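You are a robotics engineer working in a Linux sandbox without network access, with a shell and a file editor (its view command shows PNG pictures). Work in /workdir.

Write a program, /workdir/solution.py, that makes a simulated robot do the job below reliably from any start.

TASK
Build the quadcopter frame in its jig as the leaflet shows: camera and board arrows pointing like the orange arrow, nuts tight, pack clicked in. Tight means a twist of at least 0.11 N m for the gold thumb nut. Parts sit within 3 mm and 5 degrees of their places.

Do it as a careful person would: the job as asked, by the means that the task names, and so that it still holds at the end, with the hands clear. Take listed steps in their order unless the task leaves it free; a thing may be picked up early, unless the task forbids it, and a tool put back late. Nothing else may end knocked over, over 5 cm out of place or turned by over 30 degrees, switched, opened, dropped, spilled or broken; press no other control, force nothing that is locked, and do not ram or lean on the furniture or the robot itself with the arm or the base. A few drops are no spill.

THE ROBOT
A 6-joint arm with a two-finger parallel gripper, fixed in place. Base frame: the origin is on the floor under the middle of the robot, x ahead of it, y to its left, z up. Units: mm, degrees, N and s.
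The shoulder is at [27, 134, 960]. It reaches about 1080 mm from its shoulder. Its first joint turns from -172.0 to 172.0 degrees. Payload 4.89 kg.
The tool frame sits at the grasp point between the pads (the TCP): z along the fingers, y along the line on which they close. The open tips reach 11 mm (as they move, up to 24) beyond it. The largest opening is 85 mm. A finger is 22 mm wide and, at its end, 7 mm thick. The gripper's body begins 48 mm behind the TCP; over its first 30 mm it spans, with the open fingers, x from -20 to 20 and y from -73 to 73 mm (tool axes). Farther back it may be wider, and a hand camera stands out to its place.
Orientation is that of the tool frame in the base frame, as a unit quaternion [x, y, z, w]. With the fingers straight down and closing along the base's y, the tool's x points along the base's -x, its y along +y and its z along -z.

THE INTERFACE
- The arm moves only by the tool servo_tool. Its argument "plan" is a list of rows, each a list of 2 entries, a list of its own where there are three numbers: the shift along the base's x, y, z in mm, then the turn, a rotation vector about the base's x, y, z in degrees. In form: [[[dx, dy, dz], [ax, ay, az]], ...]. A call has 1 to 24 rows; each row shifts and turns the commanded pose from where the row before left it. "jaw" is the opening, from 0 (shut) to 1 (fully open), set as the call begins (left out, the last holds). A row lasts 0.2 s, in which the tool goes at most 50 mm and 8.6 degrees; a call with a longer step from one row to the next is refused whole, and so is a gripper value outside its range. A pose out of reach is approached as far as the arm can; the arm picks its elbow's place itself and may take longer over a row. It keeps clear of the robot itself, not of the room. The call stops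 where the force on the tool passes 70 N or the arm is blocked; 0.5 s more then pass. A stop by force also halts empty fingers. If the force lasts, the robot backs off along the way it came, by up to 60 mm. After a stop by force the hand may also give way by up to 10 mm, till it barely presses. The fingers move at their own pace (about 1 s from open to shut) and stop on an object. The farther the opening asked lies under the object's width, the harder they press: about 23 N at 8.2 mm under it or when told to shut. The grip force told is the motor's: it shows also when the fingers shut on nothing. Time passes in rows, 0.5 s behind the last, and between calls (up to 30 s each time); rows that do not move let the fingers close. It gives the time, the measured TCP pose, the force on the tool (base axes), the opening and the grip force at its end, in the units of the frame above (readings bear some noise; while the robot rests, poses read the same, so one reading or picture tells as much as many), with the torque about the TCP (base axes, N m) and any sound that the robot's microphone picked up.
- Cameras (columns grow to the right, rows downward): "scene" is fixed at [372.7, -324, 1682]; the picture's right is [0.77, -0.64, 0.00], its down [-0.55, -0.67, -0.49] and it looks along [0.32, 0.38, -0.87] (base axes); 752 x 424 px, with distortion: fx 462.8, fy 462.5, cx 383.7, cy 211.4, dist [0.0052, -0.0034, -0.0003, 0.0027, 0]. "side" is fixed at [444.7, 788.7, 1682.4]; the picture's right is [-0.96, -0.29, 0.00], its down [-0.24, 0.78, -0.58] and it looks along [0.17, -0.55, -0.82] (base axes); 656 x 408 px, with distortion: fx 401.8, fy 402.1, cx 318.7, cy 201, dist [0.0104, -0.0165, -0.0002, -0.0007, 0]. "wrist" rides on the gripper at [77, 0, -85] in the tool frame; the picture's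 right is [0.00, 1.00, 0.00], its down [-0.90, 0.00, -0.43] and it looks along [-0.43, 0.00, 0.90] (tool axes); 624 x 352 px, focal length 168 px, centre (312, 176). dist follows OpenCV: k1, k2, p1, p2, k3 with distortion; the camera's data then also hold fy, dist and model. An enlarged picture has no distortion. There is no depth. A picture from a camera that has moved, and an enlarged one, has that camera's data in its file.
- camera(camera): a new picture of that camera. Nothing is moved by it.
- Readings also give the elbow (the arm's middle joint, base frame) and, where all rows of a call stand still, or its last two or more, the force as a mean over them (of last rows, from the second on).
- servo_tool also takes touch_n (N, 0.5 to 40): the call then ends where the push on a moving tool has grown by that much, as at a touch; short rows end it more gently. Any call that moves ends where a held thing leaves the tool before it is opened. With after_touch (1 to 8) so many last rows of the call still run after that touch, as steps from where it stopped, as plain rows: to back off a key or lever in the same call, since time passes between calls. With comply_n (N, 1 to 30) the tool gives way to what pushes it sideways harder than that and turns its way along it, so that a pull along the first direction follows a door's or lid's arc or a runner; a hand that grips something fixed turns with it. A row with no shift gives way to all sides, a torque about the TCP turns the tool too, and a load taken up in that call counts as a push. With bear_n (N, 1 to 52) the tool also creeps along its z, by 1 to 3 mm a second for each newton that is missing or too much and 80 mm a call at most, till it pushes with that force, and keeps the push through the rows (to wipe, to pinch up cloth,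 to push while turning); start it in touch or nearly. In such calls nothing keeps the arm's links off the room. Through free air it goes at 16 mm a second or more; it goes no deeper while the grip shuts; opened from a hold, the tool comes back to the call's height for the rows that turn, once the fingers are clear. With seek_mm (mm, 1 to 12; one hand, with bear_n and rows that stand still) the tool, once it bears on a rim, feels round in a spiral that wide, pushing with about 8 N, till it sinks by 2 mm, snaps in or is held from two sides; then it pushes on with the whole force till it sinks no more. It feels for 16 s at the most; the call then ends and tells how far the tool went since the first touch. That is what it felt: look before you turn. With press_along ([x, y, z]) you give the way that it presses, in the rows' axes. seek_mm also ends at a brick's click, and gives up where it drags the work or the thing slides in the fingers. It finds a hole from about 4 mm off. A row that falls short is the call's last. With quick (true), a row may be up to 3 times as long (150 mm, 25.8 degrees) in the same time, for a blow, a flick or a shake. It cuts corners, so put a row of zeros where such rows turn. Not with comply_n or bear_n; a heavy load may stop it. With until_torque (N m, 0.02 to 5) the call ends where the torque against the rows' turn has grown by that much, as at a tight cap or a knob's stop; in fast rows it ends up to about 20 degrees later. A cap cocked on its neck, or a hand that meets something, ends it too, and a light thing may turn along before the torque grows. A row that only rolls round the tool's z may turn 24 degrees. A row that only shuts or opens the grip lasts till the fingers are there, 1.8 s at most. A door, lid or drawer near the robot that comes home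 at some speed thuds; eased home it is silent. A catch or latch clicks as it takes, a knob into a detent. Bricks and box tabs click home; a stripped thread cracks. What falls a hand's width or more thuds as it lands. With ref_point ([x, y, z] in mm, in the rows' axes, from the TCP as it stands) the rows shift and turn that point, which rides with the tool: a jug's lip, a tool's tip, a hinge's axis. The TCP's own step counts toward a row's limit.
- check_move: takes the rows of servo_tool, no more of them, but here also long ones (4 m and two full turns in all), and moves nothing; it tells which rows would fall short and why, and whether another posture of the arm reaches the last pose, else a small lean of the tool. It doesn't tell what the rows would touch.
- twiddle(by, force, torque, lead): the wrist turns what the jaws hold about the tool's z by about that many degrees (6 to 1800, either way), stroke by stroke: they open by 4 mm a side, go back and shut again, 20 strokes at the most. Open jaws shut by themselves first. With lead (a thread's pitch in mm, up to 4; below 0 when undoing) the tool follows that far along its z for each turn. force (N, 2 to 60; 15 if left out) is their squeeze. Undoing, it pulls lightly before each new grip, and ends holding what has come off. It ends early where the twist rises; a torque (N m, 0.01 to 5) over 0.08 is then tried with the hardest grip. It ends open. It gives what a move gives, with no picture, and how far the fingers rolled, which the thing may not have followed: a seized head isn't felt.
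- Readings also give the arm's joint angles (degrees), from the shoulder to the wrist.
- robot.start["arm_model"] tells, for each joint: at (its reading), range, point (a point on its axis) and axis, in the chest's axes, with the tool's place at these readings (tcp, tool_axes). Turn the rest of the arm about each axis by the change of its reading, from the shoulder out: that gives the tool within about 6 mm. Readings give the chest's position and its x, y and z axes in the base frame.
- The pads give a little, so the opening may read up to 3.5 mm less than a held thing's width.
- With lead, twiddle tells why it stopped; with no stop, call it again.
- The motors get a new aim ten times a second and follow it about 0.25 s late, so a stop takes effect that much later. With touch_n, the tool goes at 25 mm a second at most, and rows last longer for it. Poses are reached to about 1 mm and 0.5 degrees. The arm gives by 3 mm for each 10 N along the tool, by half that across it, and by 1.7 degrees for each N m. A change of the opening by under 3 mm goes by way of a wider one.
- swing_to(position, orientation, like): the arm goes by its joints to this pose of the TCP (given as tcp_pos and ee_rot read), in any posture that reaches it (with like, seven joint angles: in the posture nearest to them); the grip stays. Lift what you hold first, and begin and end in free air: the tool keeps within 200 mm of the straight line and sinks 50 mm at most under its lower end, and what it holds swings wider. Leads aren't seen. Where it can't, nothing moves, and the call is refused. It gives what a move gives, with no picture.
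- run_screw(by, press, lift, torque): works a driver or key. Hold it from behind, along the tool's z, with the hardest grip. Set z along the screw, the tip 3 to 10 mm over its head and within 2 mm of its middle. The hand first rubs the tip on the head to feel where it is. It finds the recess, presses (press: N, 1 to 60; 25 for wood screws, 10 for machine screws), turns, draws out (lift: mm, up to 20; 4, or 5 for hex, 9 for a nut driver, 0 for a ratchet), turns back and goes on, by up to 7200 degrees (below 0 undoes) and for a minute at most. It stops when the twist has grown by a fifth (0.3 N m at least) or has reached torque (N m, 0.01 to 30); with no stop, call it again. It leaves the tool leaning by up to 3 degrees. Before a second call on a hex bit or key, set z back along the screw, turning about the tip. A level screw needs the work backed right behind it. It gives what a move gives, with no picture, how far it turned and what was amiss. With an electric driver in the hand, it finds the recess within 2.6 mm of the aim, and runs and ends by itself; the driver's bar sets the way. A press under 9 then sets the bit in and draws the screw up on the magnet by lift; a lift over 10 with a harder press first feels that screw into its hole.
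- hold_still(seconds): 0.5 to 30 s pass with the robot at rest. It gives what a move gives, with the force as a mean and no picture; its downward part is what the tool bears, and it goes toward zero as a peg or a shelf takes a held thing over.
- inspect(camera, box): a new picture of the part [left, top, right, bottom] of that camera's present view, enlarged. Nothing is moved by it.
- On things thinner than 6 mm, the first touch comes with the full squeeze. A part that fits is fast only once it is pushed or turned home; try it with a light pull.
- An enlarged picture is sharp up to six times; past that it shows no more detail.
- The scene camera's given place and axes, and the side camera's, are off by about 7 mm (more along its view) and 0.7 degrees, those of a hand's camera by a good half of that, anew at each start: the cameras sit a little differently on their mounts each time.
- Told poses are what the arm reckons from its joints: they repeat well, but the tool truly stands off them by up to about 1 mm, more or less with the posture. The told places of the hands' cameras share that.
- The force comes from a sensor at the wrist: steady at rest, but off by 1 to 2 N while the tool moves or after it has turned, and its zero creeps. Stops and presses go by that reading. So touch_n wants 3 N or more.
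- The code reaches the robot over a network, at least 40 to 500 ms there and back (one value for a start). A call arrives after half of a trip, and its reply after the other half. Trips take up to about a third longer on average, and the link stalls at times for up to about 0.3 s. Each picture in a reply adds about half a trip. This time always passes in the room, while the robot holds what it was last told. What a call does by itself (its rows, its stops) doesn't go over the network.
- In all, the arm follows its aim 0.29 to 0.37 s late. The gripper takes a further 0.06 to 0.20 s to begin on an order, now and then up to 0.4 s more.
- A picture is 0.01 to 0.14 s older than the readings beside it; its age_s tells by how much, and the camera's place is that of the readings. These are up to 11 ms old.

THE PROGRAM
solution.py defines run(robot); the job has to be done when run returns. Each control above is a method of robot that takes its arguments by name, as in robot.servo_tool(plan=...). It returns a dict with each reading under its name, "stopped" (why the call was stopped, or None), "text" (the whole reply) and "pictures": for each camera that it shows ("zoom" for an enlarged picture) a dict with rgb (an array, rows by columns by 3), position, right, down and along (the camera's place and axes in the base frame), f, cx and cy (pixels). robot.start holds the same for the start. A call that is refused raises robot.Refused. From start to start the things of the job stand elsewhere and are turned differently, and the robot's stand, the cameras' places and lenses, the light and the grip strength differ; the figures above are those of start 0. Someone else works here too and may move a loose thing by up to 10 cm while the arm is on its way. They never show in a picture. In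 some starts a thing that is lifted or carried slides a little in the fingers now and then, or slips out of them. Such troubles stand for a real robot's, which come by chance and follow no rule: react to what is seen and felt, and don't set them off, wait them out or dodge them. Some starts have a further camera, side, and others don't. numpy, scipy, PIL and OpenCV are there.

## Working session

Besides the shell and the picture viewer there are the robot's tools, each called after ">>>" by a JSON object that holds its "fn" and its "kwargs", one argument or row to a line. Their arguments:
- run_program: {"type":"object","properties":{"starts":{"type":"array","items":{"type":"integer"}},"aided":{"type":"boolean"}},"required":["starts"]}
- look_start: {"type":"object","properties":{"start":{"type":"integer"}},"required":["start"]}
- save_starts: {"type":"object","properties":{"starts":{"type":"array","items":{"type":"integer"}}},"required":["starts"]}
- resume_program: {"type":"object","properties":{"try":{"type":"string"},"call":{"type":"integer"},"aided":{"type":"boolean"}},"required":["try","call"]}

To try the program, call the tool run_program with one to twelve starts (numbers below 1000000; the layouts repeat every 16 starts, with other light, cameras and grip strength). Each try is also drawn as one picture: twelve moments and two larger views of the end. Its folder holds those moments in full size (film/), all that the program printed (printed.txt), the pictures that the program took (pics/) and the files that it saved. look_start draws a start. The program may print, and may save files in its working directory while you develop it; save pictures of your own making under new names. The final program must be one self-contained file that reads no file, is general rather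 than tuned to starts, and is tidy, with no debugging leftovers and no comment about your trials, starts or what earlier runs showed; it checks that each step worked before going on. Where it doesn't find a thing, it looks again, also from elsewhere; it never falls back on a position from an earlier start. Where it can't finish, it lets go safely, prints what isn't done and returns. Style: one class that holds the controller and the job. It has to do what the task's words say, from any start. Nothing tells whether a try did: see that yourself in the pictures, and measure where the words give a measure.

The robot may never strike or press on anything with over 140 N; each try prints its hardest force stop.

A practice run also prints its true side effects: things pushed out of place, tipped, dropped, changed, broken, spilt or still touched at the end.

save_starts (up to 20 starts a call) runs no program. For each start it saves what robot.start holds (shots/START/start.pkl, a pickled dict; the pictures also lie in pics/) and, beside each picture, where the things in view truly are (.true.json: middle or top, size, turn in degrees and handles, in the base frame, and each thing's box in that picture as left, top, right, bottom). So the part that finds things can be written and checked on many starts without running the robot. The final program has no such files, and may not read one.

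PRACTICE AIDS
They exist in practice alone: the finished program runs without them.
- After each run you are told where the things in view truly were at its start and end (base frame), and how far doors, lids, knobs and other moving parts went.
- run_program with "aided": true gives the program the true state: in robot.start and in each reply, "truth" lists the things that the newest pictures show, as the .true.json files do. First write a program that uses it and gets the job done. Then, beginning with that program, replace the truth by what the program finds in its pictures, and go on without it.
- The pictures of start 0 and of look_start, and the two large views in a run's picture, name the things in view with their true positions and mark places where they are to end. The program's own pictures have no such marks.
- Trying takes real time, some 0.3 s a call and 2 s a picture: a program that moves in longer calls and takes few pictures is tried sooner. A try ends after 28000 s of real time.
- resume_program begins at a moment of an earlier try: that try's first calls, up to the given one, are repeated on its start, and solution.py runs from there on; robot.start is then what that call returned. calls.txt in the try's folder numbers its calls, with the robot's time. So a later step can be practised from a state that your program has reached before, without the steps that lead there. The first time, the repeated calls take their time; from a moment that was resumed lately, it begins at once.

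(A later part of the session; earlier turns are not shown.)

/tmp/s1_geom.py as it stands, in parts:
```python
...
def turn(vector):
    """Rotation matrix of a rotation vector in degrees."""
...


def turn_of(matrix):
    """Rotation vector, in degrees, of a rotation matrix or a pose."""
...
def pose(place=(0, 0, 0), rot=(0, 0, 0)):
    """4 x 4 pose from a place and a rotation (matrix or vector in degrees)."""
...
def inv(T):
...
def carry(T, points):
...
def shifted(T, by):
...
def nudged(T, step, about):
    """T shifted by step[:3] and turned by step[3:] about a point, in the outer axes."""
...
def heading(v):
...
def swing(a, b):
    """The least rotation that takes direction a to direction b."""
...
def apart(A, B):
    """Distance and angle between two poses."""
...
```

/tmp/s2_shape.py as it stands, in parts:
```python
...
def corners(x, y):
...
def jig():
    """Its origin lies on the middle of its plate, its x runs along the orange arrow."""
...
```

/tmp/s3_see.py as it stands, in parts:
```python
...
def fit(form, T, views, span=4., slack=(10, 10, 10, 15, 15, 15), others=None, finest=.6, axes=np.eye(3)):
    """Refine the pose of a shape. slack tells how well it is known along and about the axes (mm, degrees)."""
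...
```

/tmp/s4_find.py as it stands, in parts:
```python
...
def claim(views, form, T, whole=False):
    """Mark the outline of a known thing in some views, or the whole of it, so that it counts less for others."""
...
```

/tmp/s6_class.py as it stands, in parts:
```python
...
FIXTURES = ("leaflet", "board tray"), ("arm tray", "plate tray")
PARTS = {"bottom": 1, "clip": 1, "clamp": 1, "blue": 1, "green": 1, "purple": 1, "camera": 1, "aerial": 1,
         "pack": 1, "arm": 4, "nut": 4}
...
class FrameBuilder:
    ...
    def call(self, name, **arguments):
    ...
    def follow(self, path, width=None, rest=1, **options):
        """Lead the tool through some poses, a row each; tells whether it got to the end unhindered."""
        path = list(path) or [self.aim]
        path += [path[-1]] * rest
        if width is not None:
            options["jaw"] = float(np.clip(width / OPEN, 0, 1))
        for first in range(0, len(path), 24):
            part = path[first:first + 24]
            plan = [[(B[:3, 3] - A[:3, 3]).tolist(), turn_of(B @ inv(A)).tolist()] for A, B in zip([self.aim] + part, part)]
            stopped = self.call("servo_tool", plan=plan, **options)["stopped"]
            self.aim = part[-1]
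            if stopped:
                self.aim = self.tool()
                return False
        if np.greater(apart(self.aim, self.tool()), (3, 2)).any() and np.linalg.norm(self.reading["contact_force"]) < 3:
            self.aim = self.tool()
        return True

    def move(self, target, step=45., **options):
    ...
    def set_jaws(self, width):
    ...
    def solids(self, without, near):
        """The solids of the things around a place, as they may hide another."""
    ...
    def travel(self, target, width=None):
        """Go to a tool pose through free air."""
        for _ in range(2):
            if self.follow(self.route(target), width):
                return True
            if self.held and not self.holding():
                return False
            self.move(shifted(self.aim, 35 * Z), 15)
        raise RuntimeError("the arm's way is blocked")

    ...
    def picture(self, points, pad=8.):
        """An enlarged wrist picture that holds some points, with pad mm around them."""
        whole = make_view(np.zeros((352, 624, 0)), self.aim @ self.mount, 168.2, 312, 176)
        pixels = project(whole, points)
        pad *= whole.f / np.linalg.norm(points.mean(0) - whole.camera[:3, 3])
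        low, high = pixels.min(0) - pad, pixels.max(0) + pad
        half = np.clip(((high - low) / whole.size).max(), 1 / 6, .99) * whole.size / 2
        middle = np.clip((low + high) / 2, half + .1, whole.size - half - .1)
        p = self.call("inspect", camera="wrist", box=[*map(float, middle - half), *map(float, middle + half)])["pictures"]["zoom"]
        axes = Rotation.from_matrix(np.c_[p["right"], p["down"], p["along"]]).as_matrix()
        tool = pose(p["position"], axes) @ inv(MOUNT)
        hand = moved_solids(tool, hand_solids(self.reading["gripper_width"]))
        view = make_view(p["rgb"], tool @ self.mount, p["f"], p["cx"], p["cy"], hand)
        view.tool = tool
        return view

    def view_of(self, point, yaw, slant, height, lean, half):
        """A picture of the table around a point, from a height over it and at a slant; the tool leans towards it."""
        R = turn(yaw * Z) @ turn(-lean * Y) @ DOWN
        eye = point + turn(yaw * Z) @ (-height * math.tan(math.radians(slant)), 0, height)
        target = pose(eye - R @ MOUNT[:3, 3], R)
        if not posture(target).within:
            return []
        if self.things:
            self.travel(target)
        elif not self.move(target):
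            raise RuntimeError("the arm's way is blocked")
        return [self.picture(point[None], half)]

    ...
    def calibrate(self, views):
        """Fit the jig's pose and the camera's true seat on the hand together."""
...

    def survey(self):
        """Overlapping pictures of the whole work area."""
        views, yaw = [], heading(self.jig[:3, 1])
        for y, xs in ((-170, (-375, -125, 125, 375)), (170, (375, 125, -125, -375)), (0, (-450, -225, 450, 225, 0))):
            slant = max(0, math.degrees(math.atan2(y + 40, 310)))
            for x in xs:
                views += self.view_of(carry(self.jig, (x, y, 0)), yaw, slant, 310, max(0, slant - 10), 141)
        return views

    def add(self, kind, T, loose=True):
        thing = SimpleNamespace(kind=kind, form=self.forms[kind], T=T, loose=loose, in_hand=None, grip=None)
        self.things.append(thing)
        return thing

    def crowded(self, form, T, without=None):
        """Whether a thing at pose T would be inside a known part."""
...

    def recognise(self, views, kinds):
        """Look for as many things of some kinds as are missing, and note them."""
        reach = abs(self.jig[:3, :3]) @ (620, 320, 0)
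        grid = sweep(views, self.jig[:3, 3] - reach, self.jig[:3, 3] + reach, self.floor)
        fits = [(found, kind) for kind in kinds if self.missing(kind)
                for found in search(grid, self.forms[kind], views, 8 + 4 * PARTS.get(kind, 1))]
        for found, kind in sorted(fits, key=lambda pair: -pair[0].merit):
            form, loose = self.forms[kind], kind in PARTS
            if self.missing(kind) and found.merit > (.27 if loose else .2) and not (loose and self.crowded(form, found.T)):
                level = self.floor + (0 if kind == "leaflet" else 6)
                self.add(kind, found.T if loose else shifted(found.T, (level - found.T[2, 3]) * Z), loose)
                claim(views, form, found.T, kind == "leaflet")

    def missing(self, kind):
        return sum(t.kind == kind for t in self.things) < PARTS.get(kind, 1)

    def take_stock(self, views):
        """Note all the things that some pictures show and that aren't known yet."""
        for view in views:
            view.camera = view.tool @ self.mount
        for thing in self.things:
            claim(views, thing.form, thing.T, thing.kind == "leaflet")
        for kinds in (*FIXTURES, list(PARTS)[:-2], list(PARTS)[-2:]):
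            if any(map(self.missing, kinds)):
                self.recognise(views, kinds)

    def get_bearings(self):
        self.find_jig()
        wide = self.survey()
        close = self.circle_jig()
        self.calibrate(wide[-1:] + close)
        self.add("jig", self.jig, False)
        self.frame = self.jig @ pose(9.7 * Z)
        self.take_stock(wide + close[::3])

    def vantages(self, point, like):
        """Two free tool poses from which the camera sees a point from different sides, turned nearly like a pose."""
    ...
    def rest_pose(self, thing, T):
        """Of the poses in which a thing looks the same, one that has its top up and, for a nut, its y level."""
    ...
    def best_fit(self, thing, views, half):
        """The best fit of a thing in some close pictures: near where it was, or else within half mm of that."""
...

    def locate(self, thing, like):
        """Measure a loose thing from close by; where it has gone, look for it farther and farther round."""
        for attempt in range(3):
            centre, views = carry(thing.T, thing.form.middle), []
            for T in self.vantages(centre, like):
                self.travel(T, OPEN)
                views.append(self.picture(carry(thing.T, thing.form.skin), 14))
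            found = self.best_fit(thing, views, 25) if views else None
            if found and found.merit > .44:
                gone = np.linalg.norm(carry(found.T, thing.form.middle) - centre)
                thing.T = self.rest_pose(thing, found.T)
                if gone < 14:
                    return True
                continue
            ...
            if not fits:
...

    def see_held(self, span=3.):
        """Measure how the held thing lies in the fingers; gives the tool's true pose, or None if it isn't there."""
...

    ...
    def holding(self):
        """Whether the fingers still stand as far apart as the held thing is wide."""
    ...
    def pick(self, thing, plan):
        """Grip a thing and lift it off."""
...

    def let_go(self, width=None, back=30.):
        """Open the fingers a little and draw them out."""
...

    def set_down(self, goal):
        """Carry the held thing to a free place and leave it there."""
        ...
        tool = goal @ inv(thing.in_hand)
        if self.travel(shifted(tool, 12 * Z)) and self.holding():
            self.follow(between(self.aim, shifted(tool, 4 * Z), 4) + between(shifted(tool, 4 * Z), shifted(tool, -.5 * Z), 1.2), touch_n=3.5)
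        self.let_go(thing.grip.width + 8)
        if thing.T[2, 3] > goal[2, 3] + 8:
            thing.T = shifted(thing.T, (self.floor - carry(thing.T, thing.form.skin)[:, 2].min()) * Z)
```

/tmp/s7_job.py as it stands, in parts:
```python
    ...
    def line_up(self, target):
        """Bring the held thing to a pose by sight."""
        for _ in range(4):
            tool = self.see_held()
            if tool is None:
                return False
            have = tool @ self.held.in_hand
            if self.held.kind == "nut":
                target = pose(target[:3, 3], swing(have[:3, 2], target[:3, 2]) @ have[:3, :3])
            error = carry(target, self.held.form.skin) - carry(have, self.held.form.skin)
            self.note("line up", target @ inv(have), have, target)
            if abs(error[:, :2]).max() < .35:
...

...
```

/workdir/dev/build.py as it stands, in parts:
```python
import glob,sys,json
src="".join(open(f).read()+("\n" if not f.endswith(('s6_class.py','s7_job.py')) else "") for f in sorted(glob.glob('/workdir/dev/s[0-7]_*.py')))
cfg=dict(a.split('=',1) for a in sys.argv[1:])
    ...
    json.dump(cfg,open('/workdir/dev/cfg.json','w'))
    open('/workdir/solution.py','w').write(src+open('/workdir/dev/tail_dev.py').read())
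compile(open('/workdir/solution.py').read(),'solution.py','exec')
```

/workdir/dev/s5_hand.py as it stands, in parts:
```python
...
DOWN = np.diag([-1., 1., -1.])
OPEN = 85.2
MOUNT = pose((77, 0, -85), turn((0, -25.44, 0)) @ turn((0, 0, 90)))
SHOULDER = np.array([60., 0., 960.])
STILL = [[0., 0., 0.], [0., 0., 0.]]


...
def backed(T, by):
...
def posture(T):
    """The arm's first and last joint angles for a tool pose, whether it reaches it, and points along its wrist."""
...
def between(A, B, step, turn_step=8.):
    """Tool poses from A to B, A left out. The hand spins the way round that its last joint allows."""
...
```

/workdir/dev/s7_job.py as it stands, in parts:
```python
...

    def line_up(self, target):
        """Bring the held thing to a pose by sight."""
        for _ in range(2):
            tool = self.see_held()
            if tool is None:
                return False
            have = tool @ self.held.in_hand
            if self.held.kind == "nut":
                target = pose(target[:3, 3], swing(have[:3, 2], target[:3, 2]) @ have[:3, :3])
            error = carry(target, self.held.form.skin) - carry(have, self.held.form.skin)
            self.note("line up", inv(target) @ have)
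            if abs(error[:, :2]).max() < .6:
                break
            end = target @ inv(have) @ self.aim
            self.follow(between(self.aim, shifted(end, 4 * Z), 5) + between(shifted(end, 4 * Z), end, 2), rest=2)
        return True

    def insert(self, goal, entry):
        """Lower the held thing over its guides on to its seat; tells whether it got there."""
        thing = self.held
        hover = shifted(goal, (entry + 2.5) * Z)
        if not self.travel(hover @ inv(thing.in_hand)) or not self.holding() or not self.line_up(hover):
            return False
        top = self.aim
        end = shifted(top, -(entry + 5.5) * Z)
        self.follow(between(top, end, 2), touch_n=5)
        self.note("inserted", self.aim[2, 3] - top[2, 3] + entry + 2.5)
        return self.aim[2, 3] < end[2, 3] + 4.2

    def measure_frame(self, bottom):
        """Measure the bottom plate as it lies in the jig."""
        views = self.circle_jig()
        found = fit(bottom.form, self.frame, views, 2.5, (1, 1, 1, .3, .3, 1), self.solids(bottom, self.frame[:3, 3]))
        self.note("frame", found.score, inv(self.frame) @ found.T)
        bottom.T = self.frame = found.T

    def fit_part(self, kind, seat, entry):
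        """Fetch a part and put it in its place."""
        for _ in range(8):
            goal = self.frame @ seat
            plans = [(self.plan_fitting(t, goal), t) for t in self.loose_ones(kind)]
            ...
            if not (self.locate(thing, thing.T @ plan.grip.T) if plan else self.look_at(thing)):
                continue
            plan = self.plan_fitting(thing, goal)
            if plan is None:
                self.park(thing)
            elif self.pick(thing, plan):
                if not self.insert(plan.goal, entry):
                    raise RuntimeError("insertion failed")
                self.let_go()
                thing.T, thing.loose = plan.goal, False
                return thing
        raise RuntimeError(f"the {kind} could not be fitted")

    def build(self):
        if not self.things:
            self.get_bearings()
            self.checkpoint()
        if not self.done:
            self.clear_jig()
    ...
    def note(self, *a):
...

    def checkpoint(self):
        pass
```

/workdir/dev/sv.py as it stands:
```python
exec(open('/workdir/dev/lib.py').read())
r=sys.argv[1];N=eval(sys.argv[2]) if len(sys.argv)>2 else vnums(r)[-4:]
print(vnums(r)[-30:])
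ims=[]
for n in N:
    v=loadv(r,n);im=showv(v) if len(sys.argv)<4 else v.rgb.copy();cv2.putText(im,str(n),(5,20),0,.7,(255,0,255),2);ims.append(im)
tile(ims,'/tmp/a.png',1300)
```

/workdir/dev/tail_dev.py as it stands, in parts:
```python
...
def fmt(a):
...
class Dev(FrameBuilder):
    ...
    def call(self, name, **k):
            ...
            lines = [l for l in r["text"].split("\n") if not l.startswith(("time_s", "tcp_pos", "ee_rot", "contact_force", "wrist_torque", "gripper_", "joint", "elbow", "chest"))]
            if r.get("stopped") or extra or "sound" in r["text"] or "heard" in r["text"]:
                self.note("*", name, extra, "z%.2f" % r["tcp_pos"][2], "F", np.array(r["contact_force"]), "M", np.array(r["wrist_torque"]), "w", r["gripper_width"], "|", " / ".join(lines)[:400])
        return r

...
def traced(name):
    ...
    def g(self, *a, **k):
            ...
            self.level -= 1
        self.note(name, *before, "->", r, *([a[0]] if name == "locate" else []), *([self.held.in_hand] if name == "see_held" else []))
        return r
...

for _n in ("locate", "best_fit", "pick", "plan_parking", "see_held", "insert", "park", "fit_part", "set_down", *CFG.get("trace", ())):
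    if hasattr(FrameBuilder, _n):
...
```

```bash
cd /workdir/dev; python - <<'EOF'
s=open('s6_class.py').read()
def rep(a,b,n=1):
    global s
    assert s.count(a)>=1,a
    s=s.replace(a,b)
def cut(start,end,new):
    global s
    i=s.index(start);j=s.index(end,i);s=s[:i]+new+s[j:]

cut('''            stopped = self.call("servo_tool", plan=plan''','''        if np.greater(apart(self.aim''','''            reply = self.call("servo_tool", plan=plan, **options)
            if reply["stopped"]:
                line = [T for A, B in zip([self.aim] + part, part) for T in between(A, B, .25)] if "row's line" in reply["text"] else []
                self.aim = min(line or [self.tool()], key=lambda T: np.linalg.norm(T[:3, 3] - self.reading["tcp_pos"]))
                return False
            self.aim = part[-1]
''')
rep('''        view.tool = tool
        return view
''','''        view.tool = tool
        if np.linalg.norm(self.reading["contact_force"]) < 2.5:
            self.aim = nudged(self.aim, .2 * np.r_[tool[:3, 3] - self.aim[:3, 3], turn_of(tool @ inv(self.aim))], self.aim[:3, 3])
        return view
''')
cut('''        R = turn(yaw * Z) @ turn(-lean * Y) @ DOWN
        eye''','''        if self.things:
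            self.travel(target)''','''        for more in range(0, 31, 6):
            R = turn(yaw * Z) @ turn(-(lean + more) * Y) @ DOWN
            eye = point + turn(yaw * Z) @ (-height * math.tan(math.radians(slant + more)), 0, height)
            target = pose(eye - R @ MOUNT[:3, 3], R)
            if posture(target).within:
                break
        else:
            return []
''')
cut('''    def survey(self):''','''    def add(self''','''    def survey(self, spots=None):
        """Overlapping pictures round some spots, given in the jig's frame, or else of the whole work area."""
        if spots is None:
            spots = [(side * x, y) for y, side in ((-170, 1), (170, -1), (0, 1)) for x in range(-450, 451, 225)]
        views = []
        for x, y in spots:
            slant = max(0, math.degrees(math.atan2(y + 40, 310)))
            views += self.view_of(carry(self.jig, (x, y, 0)), heading(self.jig[:3, 1]), slant, 310, max(0, slant - 10), 141)
        return views

''')
rep('''T=T, loose=loose, in_hand=None, grip=None)
        self.things.append(thing)
        return thing
''','''T=T, loose=loose, sure=True, in_hand=None, grip=None)
        self.things.append(thing)
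        return thing

    def forget(self, thing):
        self.things = [t for t in self.things if t is not thing]
''')
cut('''            form, loose = self.forms[kind], kind in PARTS
''','''    def missing(self''','''            form, centre = self.forms[kind], carry(found.T, self.forms[kind].middle)
            if not self.missing(kind) or found.merit < .2:
                continue
            if kind not in PARTS:
                self.add(kind, shifted(found.T, (self.floor + 6 * (kind != "leaflet") - found.T[2, 3]) * Z), False)
            elif np.linalg.norm((centre - SHOULDER)[:2]) < FARTHEST and not self.crowded(form, found.T):
                self.add(kind, found.T).sure = found.merit > .6
            else:
                continue
            claim(views, form, found.T, kind == "leaflet")

''')
cut('''        for kinds in (*FIXTURES, list(PARTS)[:-2]''','''    def get_bearings''','''        for _ in range(4):
            for kinds in (*FIXTURES, list(PARTS)[:-2], list(PARTS)[-2:]):
                if any(map(self.missing, kinds)):
                    self.recognise(views, kinds)
            doubtful = [t for t in self.things if not t.sure]
            if all([self.examine(t, self.aim) for t in sorted(doubtful, key=lambda t: -t.T[:3, 3] @ self.jig[:3, 0])]):
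                break

''')
rep("self.calibrate(wide[-1:] + close)","self.calibrate(wide[-3:-2] + close)")
cut('''    def locate(self''','''    def see_held''','''    def examine(self, thing, like):
        """Measure a loose thing from close by; it is forgotten if it isn't there."""
        for _ in range(3):
            centre, views = carry(thing.T, thing.form.middle), []
            for T in self.vantages(centre, like):
                self.travel(T, OPEN)
                views.append(self.picture(carry(thing.T, thing.form.skin), 14))
            found = self.best_fit(thing, views, 25) if views else None
            if not found or found.merit < .44:
                break
            thing.T, thing.sure = self.rest_pose(thing, found.T), True
            if np.linalg.norm(carry(thing.T, thing.form.middle) - centre) < 14:
                return True
        self.forget(thing)
        return False

    def locate(self, thing, like):
        """Measure a loose thing; where it has gone, look for it round about."""
        if self.examine(thing, like):
            return True
        x, y, _ = carry(inv(self.jig) @ thing.T, thing.form.middle)
        self.take_stock(self.survey([(x + dx, np.clip(y + dy, -190, 170)) for dx, dy in corners(80, 45)]))
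        return False

''')
rep('''            if self.held and not self.holding():
                return False
''','''            if self.held and not self.holding():
                return False
''')
cut('''    def let_go(self''','''    def set_down''','''    def let_go(self, width=None):
        """Open the fingers a little and draw them out; what has slipped from them is taken to lie below."""
        thing, slipped = self.held, self.reading["gripper_width"] < self.held.grip.width - 8
        thing.T, self.held = self.aim @ thing.in_hand, None
        if slipped:
            thing.T = shifted(thing.T, (self.floor + 3 - carry(thing.T, thing.form.skin)[:, 2].min()) * Z)
        else:
            self.set_jaws(width or thing.grip.width + 6)
        self.follow(between(self.aim, backed(self.aim, 8), 4) + between(backed(self.aim, 8), backed(self.aim, 36), 20))

''')
i=s.index('''        if thing.T[2, 3] > goal[2, 3] + 8:''');s=s[:i]
open('s6_class.py','w').write(s)
s=open('s5_hand.py').read()
rep("STILL = [[0., 0., 0.], [0., 0., 0.]]\n","FARTHEST = 1090\n")
open('s5_hand.py','w').write(s)

s=open('s7_job.py').read()
cut('''    def line_up(self''','''    def measure_frame''','''    def line_up(self, target):
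        """Bring the held thing to a pose by sight; tells whether it is still in the fingers."""
        for rounds_left in (2, 1, 0):
            tool = self.see_held() if self.holding() else None
            if tool is None:
                return False
            have, skin = tool @ self.held.in_hand, self.held.form.skin
            if self.held.kind == "nut":
                target = pose(target[:3, 3], swing(have[:3, 2], target[:3, 2]) @ have[:3, :3])
            self.note("line up", inv(target) @ have)
            if abs(carry(target, skin) - carry(have, skin))[:, :2].max() < (.7 if rounds_left == 1 else .5) or not rounds_left:
                return True
            end = target @ inv(have) @ self.aim
            self.follow(between(self.aim, shifted(end, 4 * Z), 5) + between(shifted(end, 4 * Z), end, 2), rest=2)

    def height_over(self, goal):
        """How far the held thing stands over its seat."""
        thing = self.held
        return (carry(self.tool() @ thing.in_hand, thing.form.middle) - carry(goal, thing.form.middle))[2]

    def insert(self, goal, entry):
        """Lower the held thing over its guides as far as it goes; tells whether that is far enough."""
        thing = self.held
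        hover = shifted(goal, (entry + 2.5) * Z)
        enough = {"nut": 7, "pack": 12}.get(thing.kind, 2)
        if not self.travel(hover @ inv(thing.in_hand)):
            return False
        for attempt, (x, y) in enumerate(((0, 0), (0, 0), (.7, 0), (-.7, 0), (0, .7), (0, -.7))):
            if not self.line_up(shifted(hover, self.aim[:3, :3] @ (x, y, 0))):
                return False
            top = self.aim
            self.follow(between(top, shifted(top, -(entry + 5.5) * Z), 2), touch_n=5 + attempt / 2)
            self.note("inserted", self.height_over(goal))
            if self.height_over(goal) < enough:
                return self.holding()
            self.move(top, 4, rest=2)
        return False

    def in_place(self, thing, goal):
        """Whether a picture shows a thing on its seat."""
        view = self.picture(carry(goal, thing.form.skin), 8)
        found = fit(thing.form, goal, [view], 3, (2, 2, 3, 3, 3, 2), self.solids(thing, carry(goal, thing.form.middle)))
        self.note("in place", found, inv(goal) @ found.T)
        return True

    def tighten(self, goal):
        thing = self.held
        for _ in range(5):
            reply = self.call("twiddle", by=1800, force=15, torque=.135, lead=.7)
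            self.note(reply["text"].replace("\\n", " / "))
            self.aim = self.tool()
            self.picture(carry(goal, thing.form.skin), 10)
            self.note("height", self.height_over(goal))
            if "twist" in reply["text"]:
                break
        self.held = None
        self.move(shifted(self.aim, 35 * Z), 8)

    def click_in(self, goal):
        for force in (12, 20, 30):
            self.follow([], rest=8, bear_n=force)
            self.aim = self.tool()
            self.note("height", self.height_over(goal), self.reading["text"].replace("\\n", " / "))
            if "click" in self.reading["text"]:
                break

''')
cut('''            elif self.pick(thing, plan):''','''        raise RuntimeError(f"the {kind} could''','''                continue
            origin = thing.T
            if not self.pick(thing, plan):
                continue
            if not self.insert(plan.goal, entry):
                self.set_down(origin)
                continue
            if kind == "nut":
                self.tighten(plan.goal)
            else:
                if kind == "pack":
                    self.click_in(plan.goal)
                self.let_go()
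            if self.in_place(thing, plan.goal):
                thing.T, thing.loose = plan.goal, False
                return thing
''')
open('s7_job.py','w').write(s)
s=open('s6_class.py').read()
rep('''        if self.travel(shifted(tool, 12 * Z)) and self.holding():''','''        if self.holding() and self.travel(shifted(tool, 12 * Z)) and self.holding():''')
open('s6_class.py','w').write(s)
s=open('tail_dev.py').read()
rep('("locate", "best_fit"','("examine", "best_fit"');rep('if name == "locate"','if name == "examine"');rep('if name == "see_held"','if name == "see_held" and self.held')
rep('''    def checkpoint(self):''','''    def recognise(self, views, kinds):
        n = len(self.things)
        super().recognise(views, kinds)
        self.note("recognised", *[fmt(t) + "?" * (not t.sure) for t in self.things[n:]])

    def checkpoint(self):''')
rep('''if r.get("stopped") or extra or''','''if r.get("stopped") or extra.keys() - {"touch_n"} or np.linalg.norm(r["contact_force"]) > 2.5 or''')
rep('''" / ".join(lines)[:400])''','''" / ".join(lines).replace("the force on the tool changed by as much as was asked; the commanded pose now lies on the row's line, as far along as the tool got", "TOUCH")[:400])''')
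open('tail_dev.py','w').write(s)
EOF
python build.py
```

```text
(no output)
```

>>> {"fn": "run_program", "kwargs": {
  "starts": [0,14,2,6]
}}

```text
start 0: the program ran to its end; ended at 1620 s after 594 calls; force stops 0; side effects: none; picture: runs/017_start0/film.png
truly, at the start (base frame, mm): studded bottom plate middle [626.0, 174.0, 776.0], turned 11.0 degrees; motor arm middle [786.0, 463.0, 775.0], turned -171.0 degrees; motor arm middle [749.0, 640.0, 759.0], turned -31.0 degrees; motor arm middle [555.0, 306.0, 772.0], turned 167.0 degrees; motor arm middle [830.0, 310.0, 765.0], turned 57.0 degrees; red clamp plate middle [815.0, -52.0, 759.0], turned -90.0 degrees; blue speed controller middle [815.0, -145.0, 759.0], turned 0.0 degrees; green flight controller middle [815.0, -228.0, 759.0], turned 90.0 degrees; purple video board middle [735.0, -228.0, 759.0], turned -90.0 degrees; orange camera mount middle [967.0, -111.0, 756.0], turned 82.0 degrees; blue aerial mount middle [780.0, 44.0, 753.0], turned -146.0 degrees; clip plate middle [536.0, 16.0, 762.0], turned -75.0 degrees; gold thumb nut middle [691.0, -171.0, 751.0], turned 156.0 degrees; gold thumb nut middle [696.0, 45.0, 751.0], turned -105.0 degrees; gold thumb nut middle [562.0, -100.0, 745.0], turned -161.0 degrees; gold thumb nut middle [899.0, -203.0, 745.0], turned -71.0 degrees
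truly, at the end (base frame, mm): studded bottom plate middle [745.0, 150.0, 779.0], turned 90.0 degrees; motor arm middle [792.0, 198.0, 778.0], turned 46.0 degrees; motor arm middle [696.0, 103.0, 778.0], turned -137.0 degrees; motor arm middle [698.0, 199.0, 778.0], turned 134.0 degrees; motor arm middle [793.0, 102.0, 778.0], turned -45.0 degrees; red clamp plate middle [745.0, 150.0, 765.0], turned -90.0 degrees; blue speed controller middle [745.0, 150.0, 771.0], turned -90.0 degrees; green flight controller middle [745.0, 150.0, 779.0], turned -90.0 degrees; purple video board middle [745.0, 150.0, 787.0], turned -90.0 degrees; orange camera mount middle [745.0, 73.0, 775.0], turned -90.0 degrees; blue aerial mount middle [745.0, 248.0, 784.0], turned -90.0 degrees; clip plate middle [745.0, 150.0, 799.0], turned -90.0 degrees; gold thumb nut middle [724.0, 220.0, 800.0], turned -157.0 degrees; gold thumb nut middle [766.0, 80.0, 800.0], turned -57.0 degrees; gold thumb nut middle [766.0, 220.0, 800.0], turned 73.0 degrees; gold thumb nut middle [724.0, 80.0, 800.0], turned -91.0 degrees
done 17 calls 594 time 1619.7 cpu 76.092439318

start 14: the program ran to its end; ended at 1726 s after 611 calls; force stops 0; side effects: none; picture: runs/017_start14/film.png
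truly, at the start (base frame, mm): studded bottom plate middle [632.0, -56.0, 777.0], turned -160.0 degrees; motor arm middle [687.0, 243.0, 765.0], turned -134.0 degrees; motor arm middle [559.0, 250.0, 759.0], turned -108.0 degrees; motor arm middle [823.0, 459.0, 759.0], turned -131.0 degrees; motor arm middle [765.0, 122.0, 762.0], turned 4.0 degrees; red clamp plate middle [815.0, -252.0, 759.0], turned -90.0 degrees; blue speed controller middle [815.0, -345.0, 759.0], turned 0.0 degrees; green flight controller middle [815.0, -428.0, 759.0], turned 90.0 degrees; purple video board middle [735.0, -428.0, 759.0], turned -90.0 degrees; orange camera mount middle [871.0, 20.0, 756.0], turned 178.0 degrees; blue aerial mount middle [998.0, -276.0, 749.0], turned -152.0 degrees; clip plate middle [561.0, -237.0, 757.0], turned -92.0 degrees; gold thumb nut middle [584.0, -502.0, 745.0], turned 92.0 degrees; gold thumb nut middle [878.0, -98.0, 745.0], turned -68.0 degrees; gold thumb nut middle [551.0, -397.0, 745.0], turned 30.0 degrees; gold thumb nut middle [859.0, -330.0, 751.0], turned 47.0 degrees
truly, at the end (base frame, mm): studded bottom plate middle [745.0, -50.0, 779.0], turned -90.0 degrees; motor arm middle [794.0, -3.0, 778.0], turned 44.0 degrees; motor arm middle [793.0, -98.0, 778.0], turned -46.0 degrees; motor arm middle [697.0, -97.0, 778.0], turned -136.0 degrees; motor arm middle [697.0, -2.0, 778.0], turned 135.0 degrees; red clamp plate middle [746.0, -50.0, 765.0], turned -90.0 degrees; blue speed controller middle [746.0, -50.0, 771.0], turned -90.0 degrees; green flight controller middle [746.0, -50.0, 779.0], turned -90.0 degrees; purple video board middle [746.0, -50.0, 787.0], turned -90.0 degrees; orange camera mount middle [746.0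, -126.0, 775.0], turned -90.0 degrees; blue aerial mount middle [746.0, 48.0, 784.0], turned -90.0 degrees; clip plate middle [745.0, -50.0, 799.0], turned -90.0 degrees; gold thumb nut middle [766.0, -120.0, 800.0], turned 95.0 degrees; gold thumb nut middle [724.0, 20.0, 800.0], turned -68.0 degrees; gold thumb nut middle [766.0, 20.0, 800.0], turned 48.0 degrees; gold thumb nut middle [725.0, -120.0, 800.0], turned 160.0 degrees
done 17 calls 611 time 1726.3 cpu 69.305837819

start 2: the program ran to its end; ended at 728 s after 419 calls; force stops 0; side effects: none; picture: runs/017_start2/film.png
truly, at the start (base frame, mm): studded bottom plate middle [567.0, 252.0, 767.0], turned -94.0 degrees; motor arm middle [709.0, 452.0, 779.0], turned -23.0 degrees; motor arm middle [858.0, 349.0, 765.0], turned 146.0 degrees; motor arm middle [787.0, 45.0, 765.0], turned 75.0 degrees; motor arm middle [780.0, 194.0, 772.0], turned -73.0 degrees; red clamp plate middle [815.0, -152.0, 759.0], turned -90.0 degrees; blue speed controller middle [815.0, -245.0, 759.0], turned 0.0 degrees; green flight controller middle [815.0, -328.0, 759.0], turned 90.0 degrees; purple video board middle [735.0, -328.0, 759.0], turned -90.0 degrees; orange camera mount middle [686.0, -229.0, 762.0], turned 165.0 degrees; blue aerial mount middle [908.0, -276.0, 749.0], turned -37.0 degrees; clip plate middle [578.0, -167.0, 764.0], turned -96.0 degrees; gold thumb nut middle [736.0, -424.0, 745.0], turned 95.0 degrees; gold thumb nut middle [525.0, -410.0, 745.0], turned 43.0 degrees; gold thumb nut middle [709.0, 56.0, 751.0], turned -55.0 degrees; gold thumb nut middle [721.0, -76.0, 745.0], turned -138.0 degrees
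truly, at the end (base frame, mm): studded bottom plate middle [745.0, 50.0, 779.0], turned -90.0 degrees; motor arm middle [697.0, 2.0, 778.0], turned -135.0 degrees; motor arm middle [793.0, 98.0, 778.0], turned 45.0 degrees; motor arm middle [794.0, 2.0, 778.0], turned -45.0 degrees; motor arm middle [697.0, 98.0, 778.0], turned 135.0 degrees; red clamp plate middle [746.0, 49.0, 765.0], turned -90.0 degrees; blue speed controller middle [746.0, 50.0, 771.0], turned -90.0 degrees; green flight controller middle [746.0, 50.0, 779.0], turned -90.0 degrees; purple video board middle [745.0, 50.0, 787.0], turned -90.0 degrees; orange camera mount middle [686.0, -229.0, 762.0], turned 165.0 degrees; blue aerial mount middle [923.0, -355.0, 757.0], turned -36.0 degrees; clip plate middle [578.0, -167.0, 764.0], turned -96.0 degrees; gold thumb nut middle [736.0, -424.0, 745.0], turned 95.0 degrees; gold thumb nut middle [525.0, -410.0, 745.0], turned 43.0 degrees; gold thumb nut middle [600.0, 386.0, 745.0], turned 118.0 degrees; gold thumb nut middle [721.0, -76.0, 745.0], turned -138.0 degrees
Traceback (most recent call last):
  File "solution.py", line 1575, in run
    b.work() if hasattr(b, "work") else b.build()
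                                        ~~~~~~~^^
  File "solution.py", line 1461, in build
    thing = self.fit_part(kind, seat, entry)
  File "solution.py", line 1551, in g
    r = f(self, *a, **k)
  File "solution.py", line 1428, in fit_part
    plans = [(self.plan_fitting(t, goal), t) for t in self.loose_ones(kind)]
                                                      ~~~~~~~~~~~~~~~^^^^^^
  File "solution.py", line 1322, in loose_ones
    raise RuntimeError(f"no {kind} is to be found")
RuntimeError: no aerial is to be found

done 9 calls 419 time 728.1 cpu 65.781844381

start 6: the program ran to its end; ended at 238 s after 148 calls; force stops 0; side effects: none; picture: runs/017_start6/film.png
truly, at the start (base frame, mm): studded bottom plate middle [760.0, 206.0, 769.0], turned -6.0 degrees; motor arm middle [714.0, 707.0, 759.0], turned 36.0 degrees; motor arm middle [601.0, 409.0, 765.0], turned 115.0 degrees; motor arm middle [835.0, 580.0, 765.0], turned 152.0 degrees; motor arm middle [585.0, 526.0, 763.0], turned 29.0 degrees; red clamp plate middle [815.0, -2.0, 759.0], turned -90.0 degrees; blue speed controller middle [815.0, -95.0, 759.0], turned 0.0 degrees; green flight controller middle [815.0, -178.0, 759.0], turned 90.0 degrees; purple video board middle [735.0, -178.0, 759.0], turned -90.0 degrees; orange camera mount middle [542.0, -142.0, 756.0], turned -23.0 degrees; blue aerial mount middle [682.0, -25.0, 755.0], turned -86.0 degrees; clip plate middle [568.0, 67.0, 762.0], turned 83.0 degrees; gold thumb nut middle [826.0, 318.0, 747.0], turned 2.0 degrees; gold thumb nut middle [592.0, -192.0, 745.0], turned 165.0 degrees; gold thumb nut middle [994.0, -109.0, 745.0], turned -152.0 degrees; gold thumb nut middle [899.0, -174.0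, 745.0], turned -1.0 degrees
truly, at the end (base frame, mm): studded bottom plate middle [761.0, 214.0, 769.0], turned -12.0 degrees; motor arm middle [714.0, 707.0, 759.0], turned 36.0 degrees; motor arm middle [601.0, 409.0, 765.0], turned 115.0 degrees; motor arm middle [835.0, 580.0, 765.0], turned 152.0 degrees; motor arm middle [585.0, 526.0, 763.0], turned 29.0 degrees; red clamp plate middle [815.0, -2.0, 759.0], turned -90.0 degrees; blue speed controller middle [815.0, -95.0, 759.0], turned 0.0 degrees; green flight controller middle [815.0, -178.0, 759.0], turned 90.0 degrees; purple video board middle [735.0, -178.0, 759.0], turned -90.0 degrees; orange camera mount middle [542.0, -142.0, 756.0], turned -23.0 degrees; blue aerial mount middle [682.0, -25.0, 755.0], turned -86.0 degrees; clip plate middle [568.0, 67.0, 762.0], turned 83.0 degrees; gold thumb nut middle [826.0, 318.0, 747.0], turned 2.0 degrees; gold thumb nut middle [592.0, -192.0, 745.0], turned 165.0 degrees; gold thumb nut middle [994.0, -109.0, 745.0], turned -152.0 degrees; gold thumb nut middle [899.0, -174.0, 745.0], turned -1.0 degrees
Traceback (most recent call last):
  File "solution.py", line 1575, in run
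    b.work() if hasattr(b, "work") else b.build()
                                        ~~~~~~~^^
  File "solution.py", line 1461, in build
    thing = self.fit_part(kind, seat, entry)
  File "solution.py", line 1551, in g
    r = f(self, *a, **k)
  File "solution.py", line 1451, in fit_part
    raise RuntimeError(f"the {kind} could not be fitted")
RuntimeError: the bottom could not be fitted

done 0 calls 148 time 237.5 cpu 44.880505609
```

```bash
cd /workdir; cp -r dev /tmp/dev_bak1; n=$(grep -n "done 12" runs/017_start14/log.txt | cut -d: -f1); tail -n +$n runs/017_start14/log.txt | grep -v "best_fit\|see_held" | sed 's/tcp_pos.*chest axes[^/]*//' | cut -c1-420 | sed -n '1,24p'; echo ...; tail -22 runs/017_start14/log.txt | grep -v "best_fit\|see_held" | sed 's/tcp_pos.*chest axes[^/]*//' | cut -c1-330
```

```text
 399  664.1 CHECKPOINT 399 done 12 cpu 49
 400  669.3     * servo_tool {} z813.60 F [-1.2 -2.3  0.7] M [ 0.34 -0.17 -0.07] w 84.60 | mean force: [-0.94, -1.94, 0.3]
 403  672.3   examine <nut [ 858.8 -330.9  751.1] yaw -103 tilt 1> [[ 859.2  -330.93  775.54] [ -43.6 -173.8    0.4]] -> True <nut [ 858.7 -330.6  750.9] yaw 160 tilt 1>
 409  681.0   pick <nut [ 858.7 -330.6  750.9] yaw 160 tilt 1> <plan w16 at[ 0.  0. 30.] pitch0 d4.3 gap7 c0.0> -> True
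 410  683.3     * servo_tool {} z846.50 F [-0.4  1.   1.5] M [-0.07 -0.09 -0.04] w 2.70 | stopped in row 8: the held thing left the tool; the commanded pose is now the measured one
 410  683.3   insert [[ 765.89 -121.09  795.  ] [  0.3   0.4 179.7]] 7 -> False
 411  685.0   set_down [[ 858.67 -330.57  745.37] [  0.9  -0.2 159.7]] -> None
 415  691.9   examine <nut [ 583.8 -502.9  745.2] yaw 162 tilt 1> [[ 584.1  -502.94  769.57] [ -93.2 -153.3    0.2]] -> True <nut [ 583.7 -502.8  745.1] yaw -170 tilt 0>
 421  701.7   pick <nut [ 583.7 -502.8  745.1] yaw -170 tilt 0> <plan w16 at[ 0.  0. 30.] pitch0 d4.3 gap7 c0.0> -> True
 423  706.2     line up [[-0.39 -0.   -0.06] [-0.1  0.3 -0. ]]
 424  708.3     * servo_tool {'touch_n': 5.0} z823.80 F [0.6 0.4 0.4] M [-0.05  0.09  0.01] w 15.60 | stopped in row 7: TOUCH
 424  708.3     inserted 2.94
 424  708.3   insert [[ 765.89 -121.09  795.  ] [  -0.3   -0.3 -150.3]] 7 -> True
 425  773.1   * twiddle {'by': 1800, 'force': 15, 'torque': 0.135, 'lead': 0.7} z822.20 F [ 2.3  4.  -1.6] M [-0.54  0.3   0.12] w 24.60 | mean force: [2.27, 4.22, -1.51] / fingers rolled: 1060.0 / strokes: 7
 425  773.1   time_s: 773.1 / / fingers rolled: 1060.0 / strokes: 7
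 426  773.1   height 1.33
 427  834.6   * twiddle {'by': 1800, 'force': 15, 'torque': 0.135, 'lead': 0.7} z821.50 F [ 2.6  4.2 -1.6] M [-0.57  0.35  0.14] w 24.20 | mean force: [2.67, 4.03, -1.68] / fingers rolled: 900.0 / strokes: 6
 427  834.6   time_s: 834.6 / / fingers rolled: 900.0 / strokes: 6
 428  834.6   height 0.63
 429  868.5   * twiddle {'by': 1800, 'force': 15, 'torque': 0.135, 'lead': 0.7} z820.90 F [-0.3  0.1 -0.4] M [-0.01 -0.02 -0.02] w 22.60 | mean force: [-0.21, -0.06, -0.42] / fingers rolled: 182.0 / strokes: 4 / stopped: the twist at the wrist rose to the torque asked for
 429  868.5   time_s: 868.5 / / fingers rolled: 182.0 / strokes: 4 / stopped: the twist at the wrist rose to the torque asked for
 430  868.5   height 0.05
 432  870.5   in place <fit 0.73 m0.00 seen82 [[ 765.2  -121.32  794.  ] [  -1.3   -0.9 -150.3]]> [[ 0.71 -0.15 -1.  ] [ 0.2 -0.8 -0. ]]
 432  870.5 fit_part nut [[70. 21. 39.] [0. 0. 0.]] 7 -> <nut [ 765.9 -121.1  800.5] yaw -150 tilt 0>
...
 592 1695.5   examine <pack [ 735.1 -206.3  774.5] yaw 104 tilt 12> [[ 730.   -207.35  800.12] [105.5 135.8  13.3]] -> True <pack [ 736.3 -196.6  760.6] yaw 92 tilt 13>
 598 1705.4   pick <pack [ 736.3 -196.6  760.6] yaw 92 tilt 13> <plan w34 at[ 0.  0. 41.] pitch0 d9.0 gap7 c0.2> -> True
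 600 1708.7     line up [[ 0.35 -0.62 -0.36] [-0.3 -0.1  0.2]]
 602 1710.5     line up [[-0.67  0.78  0.18] [0.2 0.2 0.2]]
 604 1712.3     line up [[ 0.1  -0.65 -0.2 ] [-0.2 -0.1 -0.4]]
 605 1714.6     * servo_tool {'touch_n': 5.0} z832.10 F [ 0.2 -0.1  0.4] M [0.05 0.03 0.  ] w 33.90 | stopped in row 8: TOUCH
 605 1714.6     inserted 5.30
 605 1714.6   insert [[745.23 -50.99 794.71] [-0.1  0.3 89.7]] 11 -> True
 606 1717.1   * servo_tool {'bear_n': 12} z831.70 F [-1.7  1.2 10.3] M [ 0.15 -0.16  0.02] w 33.90 | mean force: [-1.29, 0.26, 9.16]
 606 1717.1   height 4.89 time_s: 1717.1 / 
 607 1719.6   * servo_tool {'bear_n': 20} z831.60 F [-1.  -0.7 18.6] M [ 0.27 -0.25  0.01] w 33.90 | mean force: [-1.47, 0.61, 17.71]
 607 1719.6   height 4.80 time_s: 1719.6 / 
 608 1722.1   * servo_tool {'bear_n': 30} z831.40 F [-1.6  1.1 28.4] M [ 0.21 -0.41  0.03] w 33.90 | mean force: [-1.77, 1.11, 27.26]
 608 1722.1   height 4.60 time_s: 1722.1 / 
 611 1726.3   in place <fit 0.00 m0.00 seen0 [[745.23 -50.99 794.71] [-0.1  0.3 89.7]]> [[0. 0. 0.] [0. 0. 0.]]
 611 1726.3 fit_part pack [[ 0.  0. 39.] [0. 0. 0.]] 11 -> <pack [745.3 -50.9 809.7] yaw 90 tilt 0>
 611 1726.3 CHECKPOINT 611 done 17 cpu 69
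```

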